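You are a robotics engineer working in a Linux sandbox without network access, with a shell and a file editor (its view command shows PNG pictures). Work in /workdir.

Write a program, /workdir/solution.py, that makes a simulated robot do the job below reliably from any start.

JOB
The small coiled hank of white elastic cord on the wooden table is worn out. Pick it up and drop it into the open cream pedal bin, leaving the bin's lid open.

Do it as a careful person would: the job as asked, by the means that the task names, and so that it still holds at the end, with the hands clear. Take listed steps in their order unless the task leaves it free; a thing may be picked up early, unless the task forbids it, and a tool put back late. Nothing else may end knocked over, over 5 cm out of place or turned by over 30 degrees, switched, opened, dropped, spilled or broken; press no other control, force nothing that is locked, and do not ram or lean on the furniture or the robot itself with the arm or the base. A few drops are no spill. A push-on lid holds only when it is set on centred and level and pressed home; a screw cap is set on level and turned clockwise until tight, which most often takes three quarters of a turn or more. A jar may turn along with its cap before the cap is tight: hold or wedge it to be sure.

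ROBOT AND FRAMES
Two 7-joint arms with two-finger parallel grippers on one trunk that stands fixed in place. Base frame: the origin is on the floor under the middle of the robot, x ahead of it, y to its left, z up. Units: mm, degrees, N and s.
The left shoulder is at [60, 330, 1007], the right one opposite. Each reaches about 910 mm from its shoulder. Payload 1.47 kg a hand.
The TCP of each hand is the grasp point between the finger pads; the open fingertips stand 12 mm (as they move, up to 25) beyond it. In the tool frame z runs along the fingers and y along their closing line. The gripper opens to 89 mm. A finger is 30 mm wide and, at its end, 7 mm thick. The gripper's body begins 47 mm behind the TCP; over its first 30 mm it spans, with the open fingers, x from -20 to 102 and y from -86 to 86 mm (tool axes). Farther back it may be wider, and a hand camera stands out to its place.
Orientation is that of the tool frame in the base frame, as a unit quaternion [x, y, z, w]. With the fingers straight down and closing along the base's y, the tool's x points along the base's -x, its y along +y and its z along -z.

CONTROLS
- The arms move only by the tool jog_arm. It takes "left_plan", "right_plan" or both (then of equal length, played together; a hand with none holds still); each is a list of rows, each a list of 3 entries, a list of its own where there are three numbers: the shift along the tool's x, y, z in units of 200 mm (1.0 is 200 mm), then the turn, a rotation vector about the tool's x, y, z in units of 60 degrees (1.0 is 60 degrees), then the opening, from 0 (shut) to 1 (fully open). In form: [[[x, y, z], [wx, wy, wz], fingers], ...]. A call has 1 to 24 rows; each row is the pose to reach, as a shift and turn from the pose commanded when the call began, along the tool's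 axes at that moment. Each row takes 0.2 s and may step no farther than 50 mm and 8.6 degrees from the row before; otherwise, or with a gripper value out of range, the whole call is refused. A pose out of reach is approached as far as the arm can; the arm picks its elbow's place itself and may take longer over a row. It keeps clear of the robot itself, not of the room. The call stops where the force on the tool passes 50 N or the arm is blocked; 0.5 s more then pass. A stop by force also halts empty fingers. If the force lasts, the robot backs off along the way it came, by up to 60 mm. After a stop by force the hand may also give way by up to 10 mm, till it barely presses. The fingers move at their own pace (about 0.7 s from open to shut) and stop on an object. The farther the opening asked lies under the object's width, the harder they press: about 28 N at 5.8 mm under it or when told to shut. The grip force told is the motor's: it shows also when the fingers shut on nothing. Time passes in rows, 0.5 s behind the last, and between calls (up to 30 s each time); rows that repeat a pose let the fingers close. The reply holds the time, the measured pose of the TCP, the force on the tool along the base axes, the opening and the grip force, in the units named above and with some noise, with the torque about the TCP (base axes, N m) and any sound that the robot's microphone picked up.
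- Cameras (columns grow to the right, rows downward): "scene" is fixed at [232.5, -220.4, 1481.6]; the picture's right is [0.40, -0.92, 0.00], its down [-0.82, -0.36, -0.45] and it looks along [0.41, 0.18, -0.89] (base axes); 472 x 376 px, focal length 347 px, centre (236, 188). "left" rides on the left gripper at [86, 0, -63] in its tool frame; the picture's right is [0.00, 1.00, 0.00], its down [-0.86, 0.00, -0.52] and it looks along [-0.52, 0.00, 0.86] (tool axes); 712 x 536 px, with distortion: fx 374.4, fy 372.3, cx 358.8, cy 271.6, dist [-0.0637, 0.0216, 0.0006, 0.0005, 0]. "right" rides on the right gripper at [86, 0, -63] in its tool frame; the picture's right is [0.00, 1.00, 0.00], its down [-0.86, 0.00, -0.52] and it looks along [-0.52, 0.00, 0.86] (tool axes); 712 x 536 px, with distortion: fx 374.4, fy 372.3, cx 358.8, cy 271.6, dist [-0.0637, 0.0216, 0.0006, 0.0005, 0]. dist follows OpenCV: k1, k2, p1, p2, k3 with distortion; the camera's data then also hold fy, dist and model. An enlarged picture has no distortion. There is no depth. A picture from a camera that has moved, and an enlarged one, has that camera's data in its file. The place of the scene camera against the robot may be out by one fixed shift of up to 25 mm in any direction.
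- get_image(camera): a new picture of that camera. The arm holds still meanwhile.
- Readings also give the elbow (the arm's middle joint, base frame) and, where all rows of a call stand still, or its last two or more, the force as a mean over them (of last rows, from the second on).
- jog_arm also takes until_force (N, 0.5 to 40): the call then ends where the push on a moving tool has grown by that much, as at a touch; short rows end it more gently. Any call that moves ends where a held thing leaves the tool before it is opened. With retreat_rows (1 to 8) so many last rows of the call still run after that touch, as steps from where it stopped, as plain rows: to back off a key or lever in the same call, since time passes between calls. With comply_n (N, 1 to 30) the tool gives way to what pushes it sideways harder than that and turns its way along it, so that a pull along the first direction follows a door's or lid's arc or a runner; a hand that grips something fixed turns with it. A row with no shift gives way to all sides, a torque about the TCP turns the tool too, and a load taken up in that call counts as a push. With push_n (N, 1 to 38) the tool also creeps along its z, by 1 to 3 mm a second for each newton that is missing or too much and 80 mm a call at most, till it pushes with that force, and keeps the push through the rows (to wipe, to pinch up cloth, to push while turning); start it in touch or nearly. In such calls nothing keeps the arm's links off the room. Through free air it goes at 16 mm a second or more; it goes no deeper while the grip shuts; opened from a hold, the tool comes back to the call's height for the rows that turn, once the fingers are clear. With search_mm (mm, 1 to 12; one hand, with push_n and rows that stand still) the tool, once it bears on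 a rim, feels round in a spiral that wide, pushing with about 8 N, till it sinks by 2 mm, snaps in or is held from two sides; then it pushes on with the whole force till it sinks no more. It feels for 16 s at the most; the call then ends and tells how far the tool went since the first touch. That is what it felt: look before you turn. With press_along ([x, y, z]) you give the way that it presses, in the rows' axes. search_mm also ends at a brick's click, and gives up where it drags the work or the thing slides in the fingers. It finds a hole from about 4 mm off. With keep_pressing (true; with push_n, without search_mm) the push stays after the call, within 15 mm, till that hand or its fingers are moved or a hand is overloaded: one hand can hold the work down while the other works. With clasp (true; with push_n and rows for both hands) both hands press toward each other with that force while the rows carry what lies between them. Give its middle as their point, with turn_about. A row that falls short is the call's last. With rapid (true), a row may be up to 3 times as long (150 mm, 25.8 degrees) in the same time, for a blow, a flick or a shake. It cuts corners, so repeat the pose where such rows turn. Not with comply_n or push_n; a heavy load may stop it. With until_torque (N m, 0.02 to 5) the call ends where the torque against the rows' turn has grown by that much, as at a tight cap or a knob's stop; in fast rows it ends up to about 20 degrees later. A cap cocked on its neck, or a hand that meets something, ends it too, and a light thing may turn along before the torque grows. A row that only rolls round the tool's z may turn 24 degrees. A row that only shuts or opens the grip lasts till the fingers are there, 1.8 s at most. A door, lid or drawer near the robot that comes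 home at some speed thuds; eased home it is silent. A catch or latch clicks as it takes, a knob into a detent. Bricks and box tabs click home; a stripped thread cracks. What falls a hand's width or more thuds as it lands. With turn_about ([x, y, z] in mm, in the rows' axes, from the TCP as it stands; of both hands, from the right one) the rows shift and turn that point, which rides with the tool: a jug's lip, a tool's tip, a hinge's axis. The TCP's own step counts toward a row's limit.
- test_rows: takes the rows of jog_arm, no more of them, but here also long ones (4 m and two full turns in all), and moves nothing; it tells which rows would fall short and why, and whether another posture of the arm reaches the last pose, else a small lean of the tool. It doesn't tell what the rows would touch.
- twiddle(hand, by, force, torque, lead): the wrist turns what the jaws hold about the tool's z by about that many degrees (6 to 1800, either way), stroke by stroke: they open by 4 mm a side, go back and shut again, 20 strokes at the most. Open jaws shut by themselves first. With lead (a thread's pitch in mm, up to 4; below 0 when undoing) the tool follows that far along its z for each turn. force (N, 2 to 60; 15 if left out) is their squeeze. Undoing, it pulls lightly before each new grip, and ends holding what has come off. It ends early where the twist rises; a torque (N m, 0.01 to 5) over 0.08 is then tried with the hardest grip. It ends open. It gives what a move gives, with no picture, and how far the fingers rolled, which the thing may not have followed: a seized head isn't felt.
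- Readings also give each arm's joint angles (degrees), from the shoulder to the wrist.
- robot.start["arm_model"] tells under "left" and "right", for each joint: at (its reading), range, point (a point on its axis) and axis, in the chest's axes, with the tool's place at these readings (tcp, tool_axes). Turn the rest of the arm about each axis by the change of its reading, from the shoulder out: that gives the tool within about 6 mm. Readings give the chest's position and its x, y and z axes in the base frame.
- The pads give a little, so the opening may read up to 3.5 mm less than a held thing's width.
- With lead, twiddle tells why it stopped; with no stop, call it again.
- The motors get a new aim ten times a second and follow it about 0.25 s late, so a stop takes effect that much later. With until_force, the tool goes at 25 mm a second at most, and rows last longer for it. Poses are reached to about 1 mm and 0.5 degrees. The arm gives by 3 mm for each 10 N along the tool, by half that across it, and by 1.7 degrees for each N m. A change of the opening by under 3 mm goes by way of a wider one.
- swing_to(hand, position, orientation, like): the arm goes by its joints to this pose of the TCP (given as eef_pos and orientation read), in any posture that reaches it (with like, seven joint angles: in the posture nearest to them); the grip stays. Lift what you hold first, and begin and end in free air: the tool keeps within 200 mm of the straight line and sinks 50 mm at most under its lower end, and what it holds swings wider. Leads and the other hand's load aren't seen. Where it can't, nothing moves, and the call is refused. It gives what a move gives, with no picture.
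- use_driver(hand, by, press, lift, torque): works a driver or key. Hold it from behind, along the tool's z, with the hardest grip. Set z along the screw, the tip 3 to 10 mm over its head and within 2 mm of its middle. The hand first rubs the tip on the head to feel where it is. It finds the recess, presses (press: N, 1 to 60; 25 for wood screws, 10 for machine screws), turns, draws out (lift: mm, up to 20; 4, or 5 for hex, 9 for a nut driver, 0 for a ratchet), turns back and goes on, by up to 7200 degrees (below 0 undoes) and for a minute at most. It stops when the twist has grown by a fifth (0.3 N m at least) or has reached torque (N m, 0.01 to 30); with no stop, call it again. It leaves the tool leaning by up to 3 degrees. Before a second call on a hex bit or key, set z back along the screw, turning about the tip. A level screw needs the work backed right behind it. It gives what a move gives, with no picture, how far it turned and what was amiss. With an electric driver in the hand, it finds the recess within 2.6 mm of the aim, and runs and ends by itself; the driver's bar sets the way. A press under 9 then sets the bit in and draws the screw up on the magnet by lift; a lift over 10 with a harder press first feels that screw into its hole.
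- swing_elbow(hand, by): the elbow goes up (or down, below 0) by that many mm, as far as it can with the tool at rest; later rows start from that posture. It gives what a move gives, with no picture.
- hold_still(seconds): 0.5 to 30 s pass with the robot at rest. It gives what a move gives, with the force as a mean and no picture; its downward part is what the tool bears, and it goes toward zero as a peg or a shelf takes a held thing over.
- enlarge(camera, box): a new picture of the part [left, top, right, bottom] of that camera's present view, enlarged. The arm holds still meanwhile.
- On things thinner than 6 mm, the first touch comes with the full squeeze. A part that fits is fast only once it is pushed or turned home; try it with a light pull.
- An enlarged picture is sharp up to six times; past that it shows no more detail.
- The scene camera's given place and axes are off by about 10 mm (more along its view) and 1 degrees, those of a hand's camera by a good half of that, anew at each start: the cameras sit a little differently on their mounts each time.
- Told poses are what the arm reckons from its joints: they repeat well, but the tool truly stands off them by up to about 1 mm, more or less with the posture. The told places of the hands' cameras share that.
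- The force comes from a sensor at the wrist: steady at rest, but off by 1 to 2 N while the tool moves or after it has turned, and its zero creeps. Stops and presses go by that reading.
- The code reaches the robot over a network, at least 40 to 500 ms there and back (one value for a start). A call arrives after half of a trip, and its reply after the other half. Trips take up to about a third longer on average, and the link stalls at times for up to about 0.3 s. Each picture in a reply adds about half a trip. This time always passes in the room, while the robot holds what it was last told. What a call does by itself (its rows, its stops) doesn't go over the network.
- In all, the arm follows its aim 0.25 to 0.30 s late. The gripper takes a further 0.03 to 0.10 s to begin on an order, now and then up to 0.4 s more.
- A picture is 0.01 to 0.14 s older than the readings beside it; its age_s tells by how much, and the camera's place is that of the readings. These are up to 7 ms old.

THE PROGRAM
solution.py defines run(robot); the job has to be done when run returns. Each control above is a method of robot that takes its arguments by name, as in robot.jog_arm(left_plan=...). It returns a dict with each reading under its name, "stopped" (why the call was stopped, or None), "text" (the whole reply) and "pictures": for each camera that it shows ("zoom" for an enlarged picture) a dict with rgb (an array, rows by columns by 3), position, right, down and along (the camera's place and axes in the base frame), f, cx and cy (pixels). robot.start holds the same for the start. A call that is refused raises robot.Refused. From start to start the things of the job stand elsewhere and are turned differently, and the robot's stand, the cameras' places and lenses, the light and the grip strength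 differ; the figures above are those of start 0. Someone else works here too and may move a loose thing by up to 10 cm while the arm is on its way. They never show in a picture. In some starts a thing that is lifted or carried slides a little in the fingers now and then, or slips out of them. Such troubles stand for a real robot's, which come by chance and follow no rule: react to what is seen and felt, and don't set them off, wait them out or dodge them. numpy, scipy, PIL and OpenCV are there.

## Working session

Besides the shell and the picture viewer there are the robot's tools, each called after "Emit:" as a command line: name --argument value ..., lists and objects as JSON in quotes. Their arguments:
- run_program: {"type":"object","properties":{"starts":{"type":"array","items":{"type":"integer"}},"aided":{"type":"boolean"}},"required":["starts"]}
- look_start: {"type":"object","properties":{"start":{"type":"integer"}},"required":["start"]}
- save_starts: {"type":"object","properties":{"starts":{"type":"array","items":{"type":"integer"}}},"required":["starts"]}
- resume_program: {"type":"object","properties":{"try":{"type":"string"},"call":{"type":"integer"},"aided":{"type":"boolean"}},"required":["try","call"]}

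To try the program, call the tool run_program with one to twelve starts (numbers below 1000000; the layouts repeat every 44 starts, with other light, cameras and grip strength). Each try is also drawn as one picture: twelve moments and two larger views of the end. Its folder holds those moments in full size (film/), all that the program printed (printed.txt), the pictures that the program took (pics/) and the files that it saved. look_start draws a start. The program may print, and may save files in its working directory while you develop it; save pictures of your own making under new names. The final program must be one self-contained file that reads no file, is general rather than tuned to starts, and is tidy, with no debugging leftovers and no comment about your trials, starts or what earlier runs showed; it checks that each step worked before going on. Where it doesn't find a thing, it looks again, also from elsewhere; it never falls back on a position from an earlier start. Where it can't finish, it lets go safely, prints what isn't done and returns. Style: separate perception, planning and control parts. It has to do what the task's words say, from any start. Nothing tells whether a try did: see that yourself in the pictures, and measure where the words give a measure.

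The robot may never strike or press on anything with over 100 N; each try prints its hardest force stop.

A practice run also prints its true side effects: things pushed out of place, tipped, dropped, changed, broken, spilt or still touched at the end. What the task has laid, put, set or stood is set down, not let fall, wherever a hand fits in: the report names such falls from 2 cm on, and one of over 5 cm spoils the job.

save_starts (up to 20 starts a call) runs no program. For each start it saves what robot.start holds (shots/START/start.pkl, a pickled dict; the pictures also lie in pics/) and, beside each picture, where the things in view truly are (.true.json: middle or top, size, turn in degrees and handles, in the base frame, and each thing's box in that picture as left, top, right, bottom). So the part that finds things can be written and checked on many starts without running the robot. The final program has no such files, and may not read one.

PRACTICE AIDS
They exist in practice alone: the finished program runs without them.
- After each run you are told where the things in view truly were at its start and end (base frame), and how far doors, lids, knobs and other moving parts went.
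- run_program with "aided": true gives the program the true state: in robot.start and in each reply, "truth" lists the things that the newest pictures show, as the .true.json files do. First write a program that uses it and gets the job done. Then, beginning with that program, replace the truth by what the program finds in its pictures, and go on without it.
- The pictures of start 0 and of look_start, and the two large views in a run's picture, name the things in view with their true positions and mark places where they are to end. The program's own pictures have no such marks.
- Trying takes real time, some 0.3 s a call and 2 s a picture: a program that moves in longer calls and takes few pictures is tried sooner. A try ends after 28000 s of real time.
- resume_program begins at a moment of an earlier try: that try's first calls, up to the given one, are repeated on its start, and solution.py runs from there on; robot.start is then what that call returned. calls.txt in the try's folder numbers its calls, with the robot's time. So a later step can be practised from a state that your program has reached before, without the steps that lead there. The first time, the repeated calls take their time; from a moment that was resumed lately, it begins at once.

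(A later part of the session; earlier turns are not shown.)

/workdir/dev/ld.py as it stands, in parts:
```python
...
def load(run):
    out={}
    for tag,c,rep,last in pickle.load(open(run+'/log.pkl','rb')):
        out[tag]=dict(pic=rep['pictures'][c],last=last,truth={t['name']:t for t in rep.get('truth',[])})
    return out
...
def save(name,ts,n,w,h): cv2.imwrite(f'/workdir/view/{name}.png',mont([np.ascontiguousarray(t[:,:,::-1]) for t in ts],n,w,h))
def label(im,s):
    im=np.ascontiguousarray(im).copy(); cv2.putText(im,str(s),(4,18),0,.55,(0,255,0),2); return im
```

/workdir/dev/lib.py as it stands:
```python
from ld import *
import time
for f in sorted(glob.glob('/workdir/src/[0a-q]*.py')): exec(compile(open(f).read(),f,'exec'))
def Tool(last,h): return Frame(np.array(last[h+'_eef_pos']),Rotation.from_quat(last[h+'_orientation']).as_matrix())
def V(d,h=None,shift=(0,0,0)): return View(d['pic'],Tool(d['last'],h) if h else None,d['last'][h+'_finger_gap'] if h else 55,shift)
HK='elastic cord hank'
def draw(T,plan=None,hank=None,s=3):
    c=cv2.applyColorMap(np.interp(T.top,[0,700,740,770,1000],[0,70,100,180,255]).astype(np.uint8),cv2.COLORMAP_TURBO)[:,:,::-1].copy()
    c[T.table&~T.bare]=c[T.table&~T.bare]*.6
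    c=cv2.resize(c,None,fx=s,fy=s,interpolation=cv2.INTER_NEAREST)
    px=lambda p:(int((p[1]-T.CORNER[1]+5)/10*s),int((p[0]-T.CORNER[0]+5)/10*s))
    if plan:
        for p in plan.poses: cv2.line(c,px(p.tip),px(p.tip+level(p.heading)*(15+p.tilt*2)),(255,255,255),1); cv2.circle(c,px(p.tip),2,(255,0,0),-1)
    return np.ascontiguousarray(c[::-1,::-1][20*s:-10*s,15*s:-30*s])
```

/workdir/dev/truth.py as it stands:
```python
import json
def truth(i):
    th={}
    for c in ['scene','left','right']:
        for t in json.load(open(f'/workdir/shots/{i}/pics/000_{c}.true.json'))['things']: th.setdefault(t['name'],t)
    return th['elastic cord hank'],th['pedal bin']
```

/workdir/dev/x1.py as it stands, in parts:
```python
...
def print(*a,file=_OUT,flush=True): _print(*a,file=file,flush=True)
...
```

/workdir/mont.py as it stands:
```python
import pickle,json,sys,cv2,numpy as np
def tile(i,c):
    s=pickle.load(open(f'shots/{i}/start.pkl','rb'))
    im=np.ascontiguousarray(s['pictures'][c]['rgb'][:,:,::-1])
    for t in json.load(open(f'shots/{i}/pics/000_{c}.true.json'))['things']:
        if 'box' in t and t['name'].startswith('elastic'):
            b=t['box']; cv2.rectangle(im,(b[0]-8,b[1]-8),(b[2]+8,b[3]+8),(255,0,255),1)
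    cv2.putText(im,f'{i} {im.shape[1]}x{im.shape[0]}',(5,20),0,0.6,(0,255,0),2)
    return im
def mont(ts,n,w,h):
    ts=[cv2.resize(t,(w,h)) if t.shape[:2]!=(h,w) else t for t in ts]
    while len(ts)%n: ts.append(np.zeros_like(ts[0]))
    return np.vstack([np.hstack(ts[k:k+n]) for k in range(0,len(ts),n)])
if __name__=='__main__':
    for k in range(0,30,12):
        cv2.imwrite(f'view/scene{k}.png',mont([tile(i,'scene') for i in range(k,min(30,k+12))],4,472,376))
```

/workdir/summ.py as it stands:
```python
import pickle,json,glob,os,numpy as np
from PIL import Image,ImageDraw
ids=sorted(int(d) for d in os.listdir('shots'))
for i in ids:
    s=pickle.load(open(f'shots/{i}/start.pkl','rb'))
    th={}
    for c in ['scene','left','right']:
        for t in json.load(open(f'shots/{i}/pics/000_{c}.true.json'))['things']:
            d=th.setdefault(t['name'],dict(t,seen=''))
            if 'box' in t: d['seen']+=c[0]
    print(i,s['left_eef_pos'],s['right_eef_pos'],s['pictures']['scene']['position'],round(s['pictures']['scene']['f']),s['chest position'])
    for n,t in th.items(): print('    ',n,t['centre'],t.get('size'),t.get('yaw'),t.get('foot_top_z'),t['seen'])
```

View /workdir/runs/043_start89/film.png

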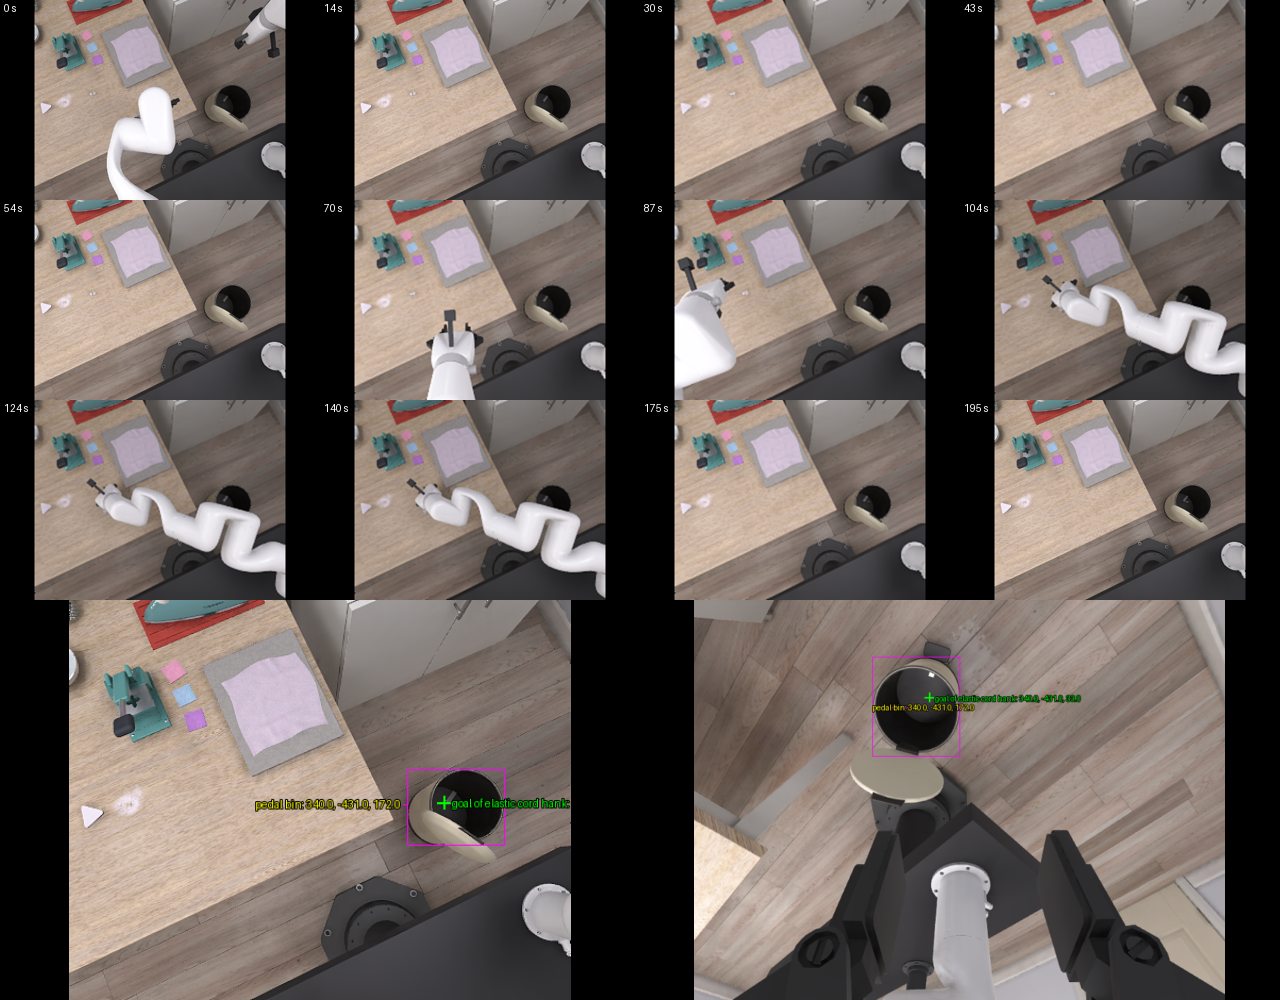

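```bash
cd /workdir && grep -n 'plan_job' runs/043_start71/trace.txt | cut -c1-200; awk '/^pick_up\(/{c++} c==1||c==2' runs/043_start71/trace.txt | grep -v 'hold_still\|follow(' | cut -c1-200 | sed 's/el \[[^]]*\]//' | head -100
```

```text
85:plan_job(Hank([764.1  56.  754.2] yaw -168 side 1 sc 0.77), left, [], True) -> Plan(left>right cost 2.13 n 10 Pose([764.1  56.  795.7] -18 15)..Pose([610.   90.  795.7] 36 15))
135:plan_job(Hank([764.1  55.9 754.1] yaw -168 side 1 sc 0.78), left, [-18.0], True) -> Plan(left>right cost 2.13 n 10 Pose([764.1  55.9 795.6] -6 10)..Pose([610.   90.  795.6] 48 10))
185:plan_job(Hank([764.2  56.2 751.3] yaw -168 side 1 sc 0.78), left, [-18.0, -6.0], True) -> Plan(left>right cost 2.13 n 10 Pose([764.2  56.2 792.8] -30 15)..Pose([610.   90.  792.8] 24 15))
239:plan_job(Hank([764.2  57.  753. ] yaw -168 side 1 sc 0.79), left, [-18.0, -6.0, -30.0], True) -> Plan(left>right cost 2.13 n 10 Pose([764.2  57.  794.5] 6 15)..Pose([610.   90.  794.5] 60 15))
289:plan_job(Hank([764.1  56.3 752.5] yaw -168 side 1 sc 0.78), left, [4: ..6.0], True) -> Plan(left>right cost 2.13 n 10 Pose([764.1  56.3 794. ] -42 15)..Pose([610.  90. 794.] 12 15))
359:plan_job(Hank([769.3  53.8 752.4] yaw 178 side 1 sc 0.71), left, [5: ..-42.0], True) -> Plan(left>right cost 2.17 n 12 Pose([769.3  53.8 793.9] -54 15)..Pose([610.   90.  793.9] 12 15))
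417:plan_job(Hank([768.4  53.4 755.7] yaw 178 side 1 sc 0.72), left, [6: ..-54.0], True) -> Plan(left>right cost 2.17 n 12 Pose([768.4  53.4 797.2] -30 15)..Pose([610.   90.  797.2] 36 15))
467:plan_job(Hank([768.8  54.3 752.7] yaw -180 side 1 sc 0.71), left, [7: ..-30.0], True) -> Plan(left>right cost 2.16 n 12 Pose([768.8  54.3 794.2] -18 15)..Pose([610.   90.  794.2] 48 15))
517:plan_job(Hank([769.1  53.9 751.7] yaw 178 side 1 sc 0.70), left, [8: ..-18.0], True) -> Plan(left>right cost 2.17 n 12 Pose([769.1  53.9 793.2] -42 15)..Pose([610.   90.  793.2] 24 15))
593:plan_job(Hank([599.1  86.3 753.4] yaw -126 side 1 sc 0.78), right, [], True) -> Plan(right>None cost 0.06 n 18 Pose([599.1  86.3 794.9] 24 0)..Pose([ 546. -108.  380.] 12 0))
pick_up(left, Hank([764.1  56.  754.2] yaw -168 side 1 sc 0.77), Pose([764.1  56.  795.7] -18 15)) ...
  plan_travel(left, Pose([ 521.9   73.2 1075. ] -26 30), Pose([773.4  52.4 800.1] -18 15)) -> [12: ..Pose([773.4  52.4 800.1] -18 15)]
    #53 t70.5 jog_arm left n12 [769.5, 55.1, 829.3] ask 55.0 gap 54.7 gf 0.1 F [0.6, 0.2, 0.8]   
  #55 get_image {'camera': 'left'} 
  find_hank([764.1  56.  754.2], 40) -> Hank([764.4  57.9 754.2] yaw -168 side 1 sc 0.79)
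    #56 t73.5 jog_arm left n1 [768.0, 56.1, 824.6] ask 55.0 gap 54.7 gf 0.1 F [0.1, -0.3, 0.4]   
      #57 t77.5 jog_arm left n24 [767.5, 56.5, 780.5] ask 55.0 gap 54.7 gf 0.1 F [0.0, -0.1, 0.4]  stopped in row 17 (left hand): the force on the tool changed by as muc 
  touch_down(left) -> 755.1
  #59 get_image {'camera': 'left'} 
  find_hank([764.4  57.9 758.6], 40) -> Hank([767.5  57.1 758.6] yaw -170 side 1 sc 0.77)
      #60 t80.6 jog_arm left n1 [770.0, 55.6, 784.5] ask 55.0 gap 54.7 gf 0.1 F [-0.2, 0.0, -0.2]   
      #62 t83.1 jog_arm left n1 [770.0, 55.8, 783.9] ask 55.0 gap 54.7 gf 0.0 F [-0.1, 0.0, -0.3]   
    #63 t84.5 jog_arm left n3 [770.0, 55.9, 784.0] ask 28.3 gap 28.0 gf 0.0 F [-0.1, 0.1, -0.2]   
    #64 t85.7 jog_arm left n3 [770.0, 55.9, 784.0] ask 24.3 gap 24.0 gf 0.1 F [0.0, 0.1, -0.1]   
    #65 t86.9 jog_arm left n3 [770.0, 55.9, 784.0] ask 27.1 gap 26.9 gf 0.1 F [0.0, 0.1, -0.1]   
    #66 t88.1 jog_arm left n3 [770.0, 55.9, 784.0] ask 23.1 gap 22.7 gf 0.1 F [0.0, 0.0, -0.1]   
    #67 t89.3 jog_arm left n3 [770.0, 55.9, 784.0] ask 25.9 gap 25.9 gf 0.1 F [0.0, 0.0, -0.1]   
    #68 t90.6 jog_arm left n3 [770.0, 55.9, 784.0] ask 21.9 gap 22.1 gf 0.1 F [-0.1, 0.0, 0.0]   
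    #69 t91.8 jog_arm left n3 [770.0, 55.9, 784.0] ask 24.7 gap 24.8 gf 0.1 F [-0.1, -0.1, -0.1]   
    #70 t93.2 jog_arm left n3 [770.0, 55.9, 784.0] ask 20.7 gap 20.8 gf 0.1 F [-0.2, -0.2, -0.2]   
  pinch(left, Pose([776.2  53.6 759.5] -18 15), 25.8) -> False
  #71 t94.6 jog_arm left n3 [770.0, 55.9, 784.0] ask 55.0 gap 54.7 gf 0.0 F [0.0, -0.1, -0.2]   
    #72 t96.2 jog_arm left n1 [769.5, 55.6, 826.6] ask 55.0 gap 54.7 gf 0.0 F [0.2, -0.2, 0.0]   
pick_up -> False
look_for_hank() ...
  survey(left, [764.1  56.  749. ]) ...
    plan_travel(left, Pose([776.2  53.6 804.5] -18 15), Pose([ 729.6   71.6 1075. ] -21 30)) -> [8: ..Pose([ 729.6   71.6 1075. ] -21 30)]
      #73 t99.2 jog_arm left n8 [719.7, 74.9, 1096.0] ask 55.0 gap 54.7 gf 0.1 F [-0.1, -0.2, 0.0]   
    #74 t100.8 swing_to left n0 [716.0, 105.8, 1096.9] ask 0.0 gap 54.7 gf 0.0 F [0.0, -0.1, -0.1]   
    #76 get_image {'camera': 'left'} 
      #77 t103.9 jog_arm left n2 [695.4, 51.9, 1096.8] ask 55.0 gap 54.7 gf 0.0 F [0.2, 0.1, -0.3]   
    #79 get_image {'camera': 'left'} 
  survey -> [, arr(235558, 3)]
  find_hank([764.1  56.  749. ], 400) -> Hank([764.4  56.2 749. ] yaw -168 side 1 sc 0.78)
  find_hank([764.4  56.2 754.1], 60) -> Hank([764.1  55.9 754.1] yaw -168 side 1 sc 0.78)
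look_for_hank -> Hank([764.1  55.9 754.1] yaw -168 side 1 sc 0.78)
plan_job(Hank([764.1  55.9 754.1] yaw -168 side 1 sc 0.78), left, [-18.0], True) -> Plan(left>right cost 2.13 n 10 Pose([764.1  55.9 795.6] -6 10)..Pose([610.   90.  795.6] 48 10))
pick_up(left, Hank([764.1  55.9 754.1] yaw -168 side 1 sc 0.78), Pose([764.1  55.9 795.6] -6 10)) ...
  plan_travel(left, Pose([ 706.9   46.6 1075. ] -21 30), Pose([767.2  55.2 798.7] -6 10)) -> [8: ..Pose([767.2  55.2 798.7] -6 10)]
    #80 t111.9 jog_arm left n8 [764.8, 56.3, 825.2] ask 55.0 gap 54.7 gf 0.0 F [-0.2, -0.2, -0.1]   
  #82 get_image {'camera': 'left'} 
  find_hank([764.1  55.9 754.1], 40) -> Hank([764.3  57.8 754.1] yaw -168 side 1 sc 0.80)
    #83 t115.8 jog_arm left n1 [762.9, 57.8, 822.7] ask 55.0 gap 54.7 gf 0.1 F [-0.1, -0.1, -0.2]   
      #84 t119.7 jog_arm left n24 [762.8, 57.0, 780.9] ask 55.0 gap 54.7 gf 0.1 F [-0.1, 0.3, 0.4]  stopped in row 17 (left hand): the force on the tool changed by as muc 
  touch_down(left) -> 756.3
  #86 get_image {'camera': 'left'} 
  find_hank([764.3  57.8 759.8], 40) -> Hank([768.8  58.2 759.8] yaw -172 side 1 sc 0.77)
      #87 t122.7 jog_arm left n1 [767.1, 58.7, 784.3] ask 55.0 gap 54.7 gf 0.2 F [0.2, -0.1, -0.2]   
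      #89 t125.2 jog_arm left n1 [768.1, 57.3, 785.1] ask 55.0 gap 54.7 gf 0.0 F [0.0, 0.2, 0.0]   
    #90 t126.8 jog_arm left n3 [768.1, 57.4, 784.8] ask 27.2 gap 26.9 gf 0.1 F [0.0, 0.0, -0.3]   
    #91 t128.0 jog_arm left n3 [768.1, 57.4, 784.8] ask 23.2 gap 22.7 gf 0.1 F [0.0, -0.1, -0.2]   
    #92 t129.2 jog_arm left n3 [768.1, 57.5, 784.8] ask 26.0 gap 25.9 gf 0.0 F [0.1, 0.1, -0.1]   
    #93 t130.4 jog_arm left n3 [768.1, 57.5, 784.8] ask 22.0 gap 22.1 gf 0.1 F [0.2, 0.0, -0.1]   
    #94 t131.6 jog_arm left n3 [768.1, 57.5, 784.8] ask 24.8 gap 24.8 gf 0.2 F [0.1, 0.1, -0.2]   
    #95 t133.0 jog_arm left n3 [768.1, 57.5, 784.8] ask 20.8 gap 20.8 gf 0.1 F [0.1, 0.1, -0.1]   
    #96 t134.2 jog_arm left n3 [768.1, 57.5, 784.8] ask 23.6 gap 23.2 gf 0.0 F [0.1, 0.2, -0.1]   
    #97 t135.3 jog_arm left n3 [768.1, 57.5, 784.8] ask 19.6 gap 19.2 gf 0.0 F [0.0, 0.0, -0.1]   
  pinch(left, Pose([772.   57.7 759.4] -6 10), 24.7) -> False
  #98 t136.9 jog_arm left n3 [768.1, 57.6, 784.8] ask 55.0 gap 55.2 gf 0.0 F [0.1, 0.1, -0.1]   
    #99 t137.7 jog_arm left n1 [768.1, 58.0, 827.3] ask 55.0 gap 54.7 gf 0.0 F [0.3, 0.4, -1.2]   
pick_up -> False
look_for_hank() ...
  survey(left, [764.1  55.9 749. ]) ...
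    plan_travel(left, Pose([772.   57.7 804.4] -6 10), Pose([ 725.3   75.5 1075. ] -21 30)) -> [8: ..Pose([ 725.3   75.5 1075. ] -21 30)]
      #100 t140.8 jog_arm left n8 [714.8, 78.8, 1096.2] ask 55.0 gap 55.2 gf 0.1 F [0.0, 0.1, 0.0]   
    #101 t141.8 swing_to left n0 [717.7, 105.9, 1097.0] ask 0.0 gap 55.2 gf 0.1 F [0.3, 0.3, -0.1]   
    #103 get_image {'camera': 'left'} 
      #104 t145.6 jog_arm left n2 [693.8, 51.7, 1098.0] ask 55.0 gap 55.2 gf 0.1 F [0.2, 0.0, -0.2]   
    #106 get_image {'camera': 'left'} 
  survey -> [, arr(238471, 3)]
  find_hank([764.1  55.9 749. ], 400) -> Hank([764.4  56.6 749. ] yaw -168 side 1 sc 0.77)
  find_hank([764.4  56.6 751.3], 60) -> Hank([764.2  56.2 751.3] yaw -168 side 1 sc 0.78)
look_for_hank -> Hank([764.2  56.2 751.3] yaw -168 side 1 sc 0.78)
plan_job(Hank([764.2  56.2 751.3] yaw -168 side 1 sc 0.78), left, [-18.0, -6.0], True) -> Plan(left>right cost 2.13 n 10 Pose([764.2  56.2 792.8] -30 15)..Pose([610.   90.  792.8] 24 15))
```

View /workdir/runs/043_start71/film.png

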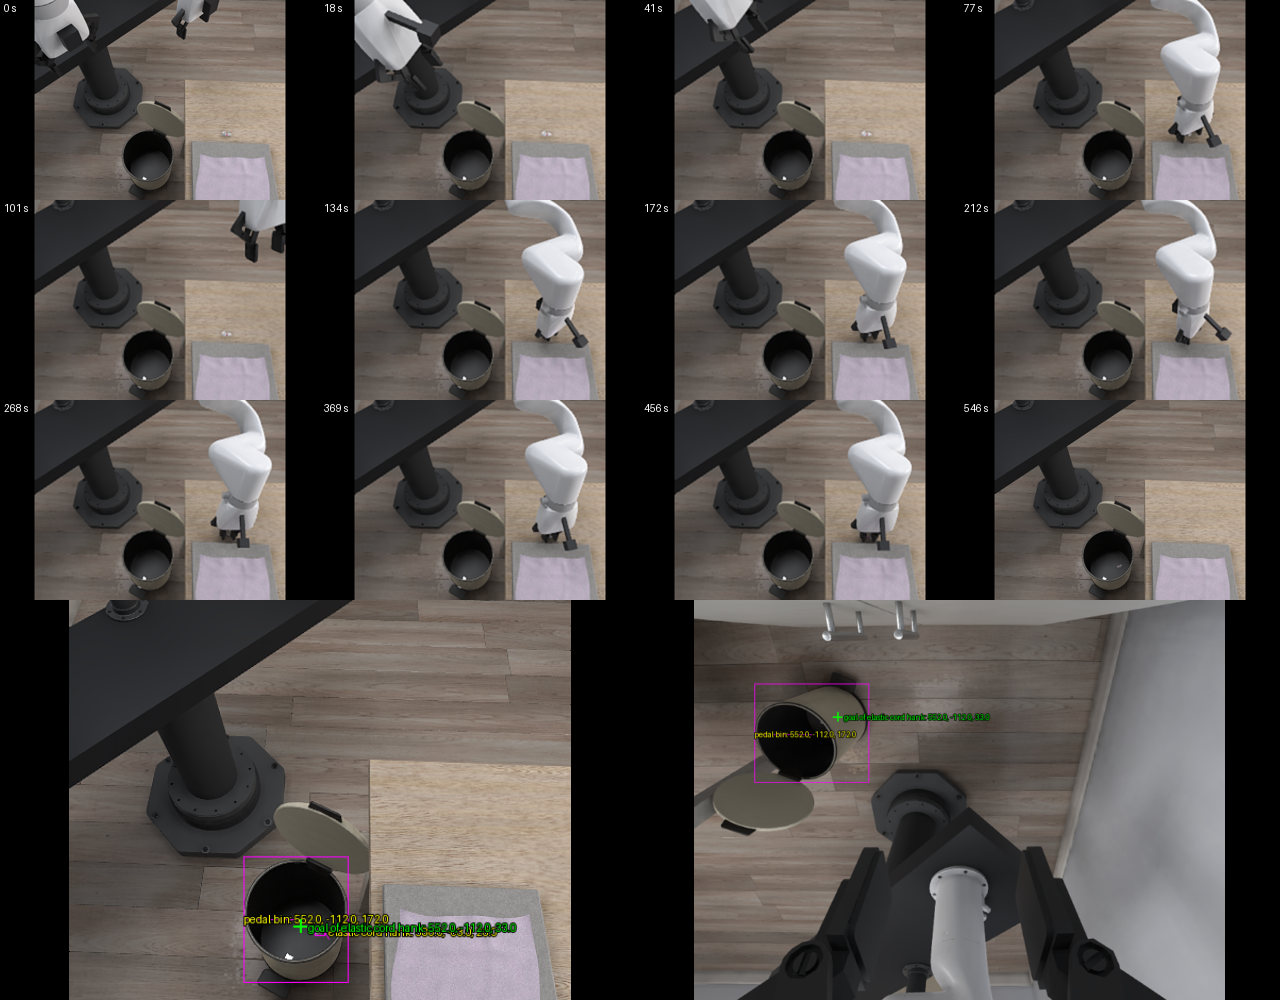

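```bash
cd /workdir && ls runs | cut -d_ -f1 | uniq -c | tail -18; python dev/summ.py 32 33 34 35 40 41 42 2>/dev/null | grep -B0 -E 'start|DROPFAIL|LEFT' | grep -B1 -E 'DROPFAIL|LEFT' | cut -c1-200; python dev/summ.py 35 | grep -A12 start27
```

```text
      2 026
      3 027
      4 028
      1 029
     12 030
      1 031
     12 032
      3 033
      3 034
     10 035
      1 036
      4 037
      3 038
      3 039
     12 040
      3 041
     12 042
     10 043
--
     673,74,753 r c0.26 h30 t10 z380 t20 pinch 25.0/2.2 DROPFAIL
--
--
     839,78,743 l>l c5.41 h-36 t35 z785 t35 LEFT@[837.8, 80.7, 780.1] pinch 18.7/1.8 NOPLAN
--
--
     716,42,749 r c0.64 h78 t20 z380 t30 LEFT@[713.3, 40.3, 778.5] pinch 24.9/1.3 LEFT@[712.1, 41.8, 806.1] 
--
035_start3 surveys 4 
     462,632,750 l c0.43 h-54 t0 z421 t5 pinch 25.3/2.3 LEFT@[465.3, 634.0, 820.4] LEFT@[465.3, 634.0, 820.5] 
--
--
     832,255,750 l>r c2.17 h48 t35 z792 t35 pinch 28.5/2.6 LEFT@[832.4, 255.2, 812.2] 
--
--
     843,179,754 l c0.85 h-42 t30 z380 t5 pinch 24.4/1.1 DROPFAIL
--
--
     835,305,749 l c0.44 h-24 t20 z380 t10 pinch 24.5/2.1 DROPFAIL
--
040_start56 surveys 4 
     816,287,750 l c0.30 h-42 t15 z380 t5 LEFT@[821.5, 288.0, 781.8] pinch 19.7/0.1! PICKFAIL 
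--
041_start20 surveys 17 pinch 25.7/1.7 pinch 19.1/1.8 pinch 18.5/1.7 pinch 18.5/2.1 pinch 17.5/0.4! PICKFAIL pinch 20.8/0.7! PICKFAIL pinch 20.8/0.1! PICKFAIL pinch 21.1/0.9! PICKFAIL pinch 21.1/0.1! P
041_start55 surveys 17 PICKFAIL pinch 17.2/0.5! PICKFAIL pinch 18.0/1.7 pinch 17.6/1.0 pinch 18.0/0.3! PICKFAIL pinch 20.8/0.4! PICKFAIL pinch 19.6/0.1! PICKFAIL pinch 30.4/1.3 LEFT@[660.5, 365.3, 779
035_start27 surveys 5 
     760,63,742 l c1.06 h-36 t15 z420 t15 pinch 24.1/0.0! 
     762,59,742 l>r c2.18 h-24 t15 z784 t15 pinch 24.8/1.8 
     622,62,742 r c0.07 h30 t0 z380 t0 pinch 25.5/2.5 ok
035_start28 surveys 6 
     782,125,752 l c0.52 h-60 t20 z380 t5 
     843,179,754 l c0.85 h-42 t30 z380 t5 pinch 24.4/1.1 DROPFAIL
035_start29 surveys 3 
     744,6,754 l c0.94 h-78 t25 z422 t10 pinch 23.5/1.4 ok
```

```bash
cd /workdir && python dev/summ.py 30 32 33 34 35 40 42 43 2>/dev/null | awk '/start/{s=$1;next} / ok|DROPFAIL/{print s,$0}' | sed 's/LEFT@[^]]*\]//g; s/band[+-]//g' | awk '{t=$6; sub("t","",t); print t, $0}' | sort -n | cut -c1-110 | awk '{n[$1]++; if($0~/DROPFAIL/){f[$1]++; print}} END{for(k in n) print "tilt",k,n[k],f[k]+0}'; grep -h "drop(" -A4 runs/040_start*/trace.txt | grep -B3 'holds.*False' | cut -c1-200;  grep -h "drop(" -A4 runs/035_start28/trace.txt runs/032_start17/trace.txt | cut -c1-200
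```

```text
5 030_start6      717,155,755 l c2.13 h-84 t5 z547 t40 pinch 24.8/2.5 ( -> None) ( -> None) DROPFAIL ( -> None
10 030_start4      762,86,753 l c0.41 h-12 t10 z422 t20 pinch 25.2/2.0 DROPFAIL 
10 032_start17      673,74,753 r c0.26 h30 t10 z380 t20 pinch 25.0/2.2 DROPFAIL
20 040_start49      835,305,749 l c0.44 h-24 t20 z380 t10 pinch 24.5/2.1 DROPFAIL
30 035_start28      843,179,754 l c0.85 h-42 t30 z380 t5 pinch 24.4/1.1 DROPFAIL
35 043_start89      653,255,757 r c1.65 h24 t35 z380 t0 pinch 25.3/1.3 DROPFAIL  
tilt 0 29 0
tilt 5 5 1
tilt 10 4 2
tilt 15 9 0
tilt 20 6 1
tilt 25 8 0
tilt 30 4 1
tilt 35 1 1
drop(left, [23: ..Pose([382.  64. 380.] -138 5)]) ...
    #59 t100.7 jog_arm left n16 [383.1, 64.1, 694.9] ask 24.0 gap 24.1 gf 0.1 F [0.2, 0.1, -0.4] el [ 237.  280. 1241.]  
  follow(left, [15: ..Pose([382.   64.  671.1] -132 5)]) -> True
    #60 t101.9 jog_arm left n2 [383.6, 63.4, 694.7] ask 24.0 gap 24.1 gf 0.1 F [0.1, -0.4, -0.4] el [ 238.  280. 1241.]  ['heard: thud']
  holds(left) -> False
--
drop(right, [27: ..Pose([ 470. -292.  380.] 90 20)]) ...
    #57 t114.9 jog_arm right n19 [461.9, -300.1, 691.4] ask 23.6 gap 23.8 gf 0.0 F [0.1, 0.8, 0.1] el [ 220. -468. 1217.]  ['heard: thud, thud']
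  follow(right, [19: ..Pose([ 470.  -292.   670.8] 48 25)]) -> True
    #58 t116.3 jog_arm right n2 [462.0, -300.4, 691.4] ask 23.6 gap 23.8 gf 0.0 F [0.0, 0.2, 0.3] el [ 220. -467. 1217.]  
  holds(right) -> False
```

```bash
cd /workdir && cat dev/ld.py; cat > dev/t17.py <<'E'
from lib import *
r=sys.argv[1]; nums=[int(x) for x in sys.argv[2:]]
L=pickle.load(open(r+'/log.pkl','rb')); ims=[]
for e in L:
    if e[0] in nums:
        p=list(e[3]['pictures'].values())[0]; ims.append(label(p['rgb'].copy(),e[0]))
save('a',ims,2,712,536)
P=pickle.load(open(r+'/plans.pkl','rb'))
for p in P[:1]+P[3:4]:
    top=p['terrain']['top']; c=p['hank']['centre']; i,j=int(round(c[0]/10)),int(round((c[1]+1000)/10))
    np.set_printoptions(precision=0,suppress=True,linewidth=200); print(c,i*10,j*10-1000); print(top[i-4:i+7,j-6:j+7]-750)
E
python dev/t17.py runs/043_start71 55 59 79 86
```

```text
import pickle,glob,numpy as np,cv2,sys
sys.path.insert(0,'/workdir'); sys.path.insert(0,'/workdir/dev')
from mont import mont
from truth import truth
np.set_printoptions(precision=1,suppress=True,linewidth=200)
def load(run):
    out={}
    for tag,c,rep,last in pickle.load(open(run+'/log.pkl','rb')):
        out[tag]=dict(pic=rep['pictures'][c],last=last,truth={t['name']:t for t in rep.get('truth',[])})
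    return out
def runs(*ns):
    return sorted(((int(r.split('start')[1]),r) for n in ns for r in glob.glob(f'/workdir/runs/{n:03d}_start*')))
def save(name,ts,n,w,h): cv2.imwrite(f'/workdir/view/{name}.png',mont([np.ascontiguousarray(t[:,:,::-1]) for t in ts],n,w,h))
def label(im,s):
    im=np.ascontiguousarray(im).copy(); cv2.putText(im,str(s),(4,18),0,.55,(0,255,0),2); return im
[764.  56. 754.] 760 60
[[-1.  1.  2.  0. -0.  4.  4.  3.  0. -1.  1.  2. -0.]
 [-0.  2.  3.  1. -0.  2.  3.  1.  0. -0.  1.  1.  3.]
 [ 7.  3.  2. -0.  0.  6.  0.  1.  1.  1.  1.  2.  1.]
 [ 9.  9.  1.  0.  2.  8.  5.  1.  1.  1.  1.  2.  2.]
 [13. 11.  7.  2.  3.  7.  5.  2.  1.  1.  2.  2.  3.]
 [15. 11. 12.  8.  2.  6.  6.  6.  1.  2.  3.  1.  2.]
 [15. 14. 12. 10.  7.  6.  5.  2.  2.  1.  0.  1.  2.]
 [13. 10. 10. 12. 11.  8.  2.  2.  2.  1.  1.  2.  2.]
 [14. 10. 10. 10. 10.  9.  7.  1.  2.  1.  2.  2.  2.]
 [14. 13. 10.  9. 11. 10.  9.  9.  4.  1.  1.  2.  2.]
 [14. 15. 15. 10.  9. 10. 10.  9.  8.  2.  2.  1.  1.]]
[764.  57. 753.] 760 60
[[-1.  0.  0.  0. -0.  0.  1.  1.  0. -0.  1.  2. -0.]
 [-0. -0. -0. -0.  0. -0.  1.  1. -0. -0.  1.  1.  3.]
 [ 7. -0. -1. -0.  0.  6. -0.  1.  1.  1.  1. -0.  1.]
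 [ 9.  9.  0. -0.  1.  8.  5.  1.  1.  1.  0.  0.  2.]
 [13.  9.  7.  2.  6.  8.  5.  1.  1.  1.  0. -0.  0.]
 [15. 10. 12.  8.  1.  8.  6.  6.  0.  0.  1.  1.  1.]
 [15. 14. 12. 10.  7.  6.  5.  0. -0.  1.  0.  1.  1.]
 [13. 10. 10. 12. 10.  8. -1. -0. -1. -0. -0.  0.  1.]
 [14. 10.  9.  9.  9.  9.  7. -0. -0. -1. -0. -0. -0.]
 [14. 13. 10. 10. 11.  9.  8.  9.  4. -1. -0. -1. -0.]
 [14. 15. 15. 10. 10.  9. 10.  9.  8.  2.  2. -0. -0.]]
```

View /workdir/view/a.png

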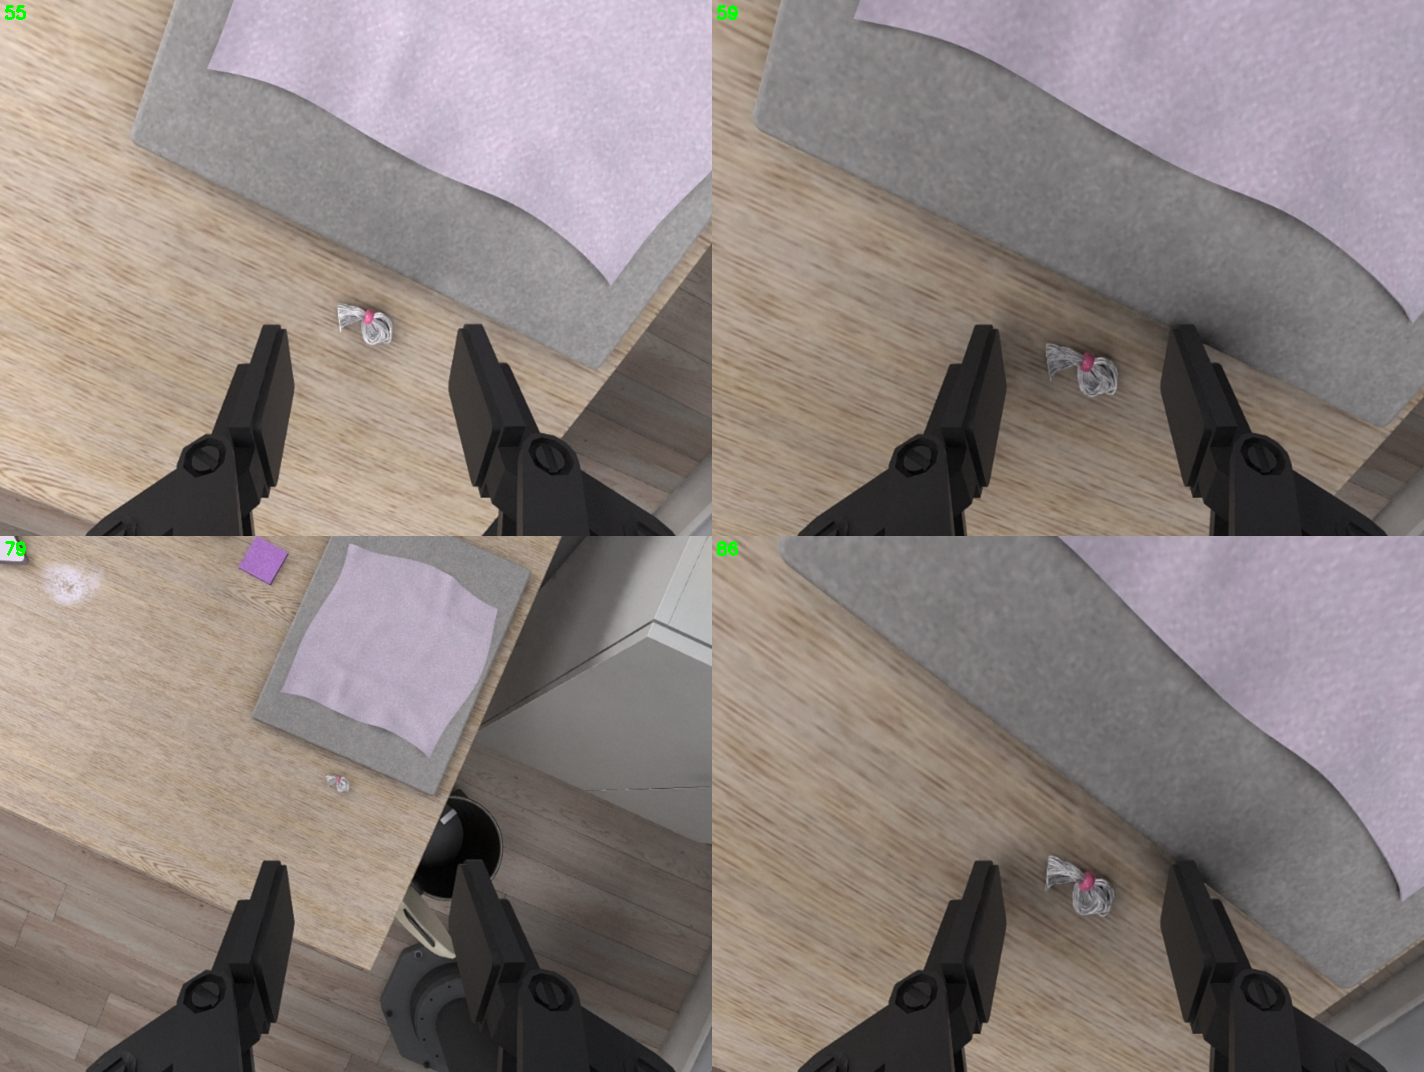

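```bash
cd /workdir && awk '/^pick_up\(/{c++} c>=3&&c<=9' runs/043_start71/trace.txt | grep -E 'pick_up|touch_down|pinch|jog_arm left n3|find_hank.* 40\)' | sed -E 's/.*jog_arm left n3 .* ask ([0-9.]+) gap ([0-9.]+) gf ([0-9.]+).*/\1:\2:\3/' | tr '\n' ' ' | sed 's/pick_up(/\npick_up(/g; s/  */ /g' | cut -c1-900; grep -c . /dev/null; for r in runs/04[023]_start*; do grep -h 'touch_down.*->' $r/trace.txt | awk '{printf "%s ", $NF}'; echo -n "| "; done
```

```text
pick_up(left, Hank([764.2 56.2 751.3] yaw -168 side 1 sc 0.78), Pose([764.2 56.2 792.8] -30 15)) ... find_hank([764.2 56.2 751.3], 40) -> Hank([763.2 58.3 751.3] yaw -168 side 1 sc 0.80) touch_down(left) -> 753.0 find_hank([763.2 58.3 756.5], 40) -> Hank([766.1 57. 756.5] yaw -172 side 1 sc 0.76) 30.6:31.2:0.0 26.6:25.9:0.1 29.4:29.1:0.1 25.4:25.3:0.0 28.2:28.0:0.1 24.2:24.0:0.1 27.0:27.2:0.1 23.0:23.2:0.0 25.8:25.9:0.1 21.8:22.1:0.1 24.6:24.0:0.1 20.6:20.0:0.6 pinch(left, Pose([774.9 51.6 757.4] -30 15), 28.1) -> False 55.0:55.2:0.0 pick_up -> False 
pick_up(left, Hank([764.2 57. 753. ] yaw -168 side 1 sc 0.79), Pose([764.2 57. 794.5] 6 15)) ... find_hank([764.2 57. 753. ], 40) -> Hank([764.4 58.2 753. ] yaw -168 side 1 sc 0.82) touch_down(left) -> 756.5 find_hank([764.4 58.2 760. ], 40) -> Hank([768.8 59.6 760. ] yaw -170 side 1 sc 0.80) 26.7:25.9:0.1 22.7:22.1:0.0 25.5:25.3:0.0 21.5:21.1:0.0 24.3:24.0:0.1 20.3:20.0:0.1 23.1:23.2:0.1 19.1:19.2:0.1 pinch(left, Pose([776.2 60.3 760.8] 6 15), 24.2) -> False 55.0:55.2:0.1 pick_up -> False 
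pick_up(left, Hank([764.1 56.3 752.5] yaw -168 side 1 sc 0.78), Pose([764.1 56.3 794. ] -42 15)) ... find_hank([764.1 56.3 752.5], 40) -> Hank([764.3 58.4 752.5] yaw -168 side 1 sc 0.81) touch_down(left) -> 749.1 find_hank([764.3 58.4 752.6], 40) -> Hank([764.4 58. 752.6] yaw -168 side 1 sc 0.77) 33.1:33.3:0.1 29.1:30.4:2.4 32.4:32.0:0.0 28.4:28.5:0.6 31.2:31.2:0.0 27.2:28.0:0.7 30.1:29.6:0.1 26.1:25.9:0.2 28.9:28.8:0.0 24.9:25.3:0.0 27.7:28.0:0.0 23.7:21.1:0.3 26.5:26.4:0.1 22.5:22.4:0.1 25.3:25.3:0.0 21.3:21.1:0.3 24.1:24.3:0.1 20.1:20.3:0.8 pinch(left, Pose([771.4 51.9 753.5] -42 15), 30.6) -> False 55.0:55.2:0.1 pick_up -> False 
pick_up(left, Hank([769.3 53.8 752.4] yaw 178 side 1 sc 0.71), Pose([769.3 53.8 793.9] -54 15)) ... find_hank([769.3 53.8 752.4], 40) -> Hank([768.7 55.4 752.4] yaw 178 side 1 sc 0.72) touch_down(left) -> 753.5 find_hank([768.7 55.4 757. ], 40) -> Hank([770.7 52.6 757. ] yaw 174 side 1 sc 0.72) 32.4:32.3:0.1 28.4:28.5:0.1 31.2:31.2:0.0 27.2:27.2:0.1 30.0:30.4:0.1 26.0:26.4:0.1 28.8:28.5:0.1 24.8:24.3:0.0 27.6:27.2:0.1 23.6:23.2:0.1 26.4:26.4:0.0 22.4:22.4:0.2 25.2:25.3:0.1 21.2:21.1:0.1 24.0:24.3:0.2 20.0:20.3:0.0 pinch(left, Pose([776.4 44.8 757.9] -54 15), 29.9) -> False 55.0:55.2:0.0 pick_up -> False 
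pick_up(left, Hank([768.4 53.4 755.7] yaw 178 side 1 sc 0.72), Pose([768.4 53.4 797.2] -30 15)) ... find_hank([768.4 53.4 755.7], 40) -> Hank([769.6 54.4 755.7] yaw 178 side 1 sc 0.73) touch_down(left) -> 754.6 find_hank([769.6 54.4 758.1], 40) -> Hank([772.4 54.1 758.1] yaw 176 side 1 sc 0.71) 27.8:27.5:0.0 23.8:23.7:0.0 26.6:26.4:0.0 22.6:22.4:0.1 25.4:25.6:0.0 21.4:21.6:0.0 24.2:24.3:0.1 20.2:20.3:0.0 pinch(left, Pose([779.4 49.2 759. ] -30 15), 25.3) -> False 55.0:55.7:0.0 pick_up -> False 
pick_up(left, Hank([768.8 54.3 752.7] yaw -180 side 1 sc 0.71), Pose([768.8 54.3 794.2] -18 15)) ... find_hank([768.8 54.3 752.7], 40) -> Hank([768.8 55.7 752.7] yaw 178 side 1 sc 0.76) touch_down(left) -> 755.1 find_hank([768.8 55.7 758.6], 40) -> Hank([772.3 54.8 758.6] yaw 176 side 1 sc 0.74) 27.2:27.5:0.0 23.2:23.7:0.2 26.0:25.6:0.0 22.0:21.6:0.0 24.8:24.3:0.0 20.8:20.3:0.1 23.6:23.7:0.1 19.6:19.5:0.1 pinch(left, Pose([778.5 52.7 759.5] -18 15), 24.7) -> False 55.0:55.7:0.1 pick_up -> False 
pick_up(left, Hank([769.1 53.9 751.7] yaw 178 side 1 sc 0.70), Pose([769.1 53.9 793.2] -42 15)) ... find_hank([769.1 53.9 751.7], 40) -> Hank([768.5 55.5 751.7] yaw 178 side 1 sc 0.75) touch_down(left) -> 749.1 find_hank([768.5 55.5 752.6], 40) -> Hank([769.2 55. 752.6] yaw 174 side 1 sc 0.70) 30.1:30.4:0.2 26.1:26.9:0.1 28.9:28.8:0.1 24.9:25.6:1.7 28.1:27.5:0.1 24.1:25.3:3.1 27.6:27.5:0.0 23.6:24.8:1.5 26.7:26.4:0.0 22.7:24.8:4.9 27.7:27.2:0.1 23.7:24.8:2.8 28.1:28.5:0.1 24.1:24.8:0.7 27.9:27.5:0.1 23.9:24.8:1.6 pinch(left, Pose([776.7 47.8 753.5] -42 15), 27.6) -> True pick_up -> True touch_down(left) -> 750.6 55.0:54.7:0.0 
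0
749.9 749.8 | 750.1 750.2 750.4 | 750.0 | | 749.6 | 749.7 749.7 | 749.9 | 749.8 | 749.4 | 749.9 | 749.4 | 749.9 749.6 | 749.7 | 749.7 | 749.9 749.7 | 749.7 | 749.6 | 750.0 | 750.2 750.1 750.7 748.5 | 749.7 | 749.7 | 749.9 | 748.8 | 749.6 750.1 750.2 | 750.1 750.1 750.0 750.2 | 747.8 748.0 748.0 | 749.6 749.5 750.0 750.5 749.8 | 749.7 | 755.1 756.3 753.0 756.5 749.1 753.5 754.6 755.1 749.1 750.6 749.5 | 750.0 | 749.9 | 750.2 | 749.3 | 748.4 748.8 749.7 749.3 | 
```

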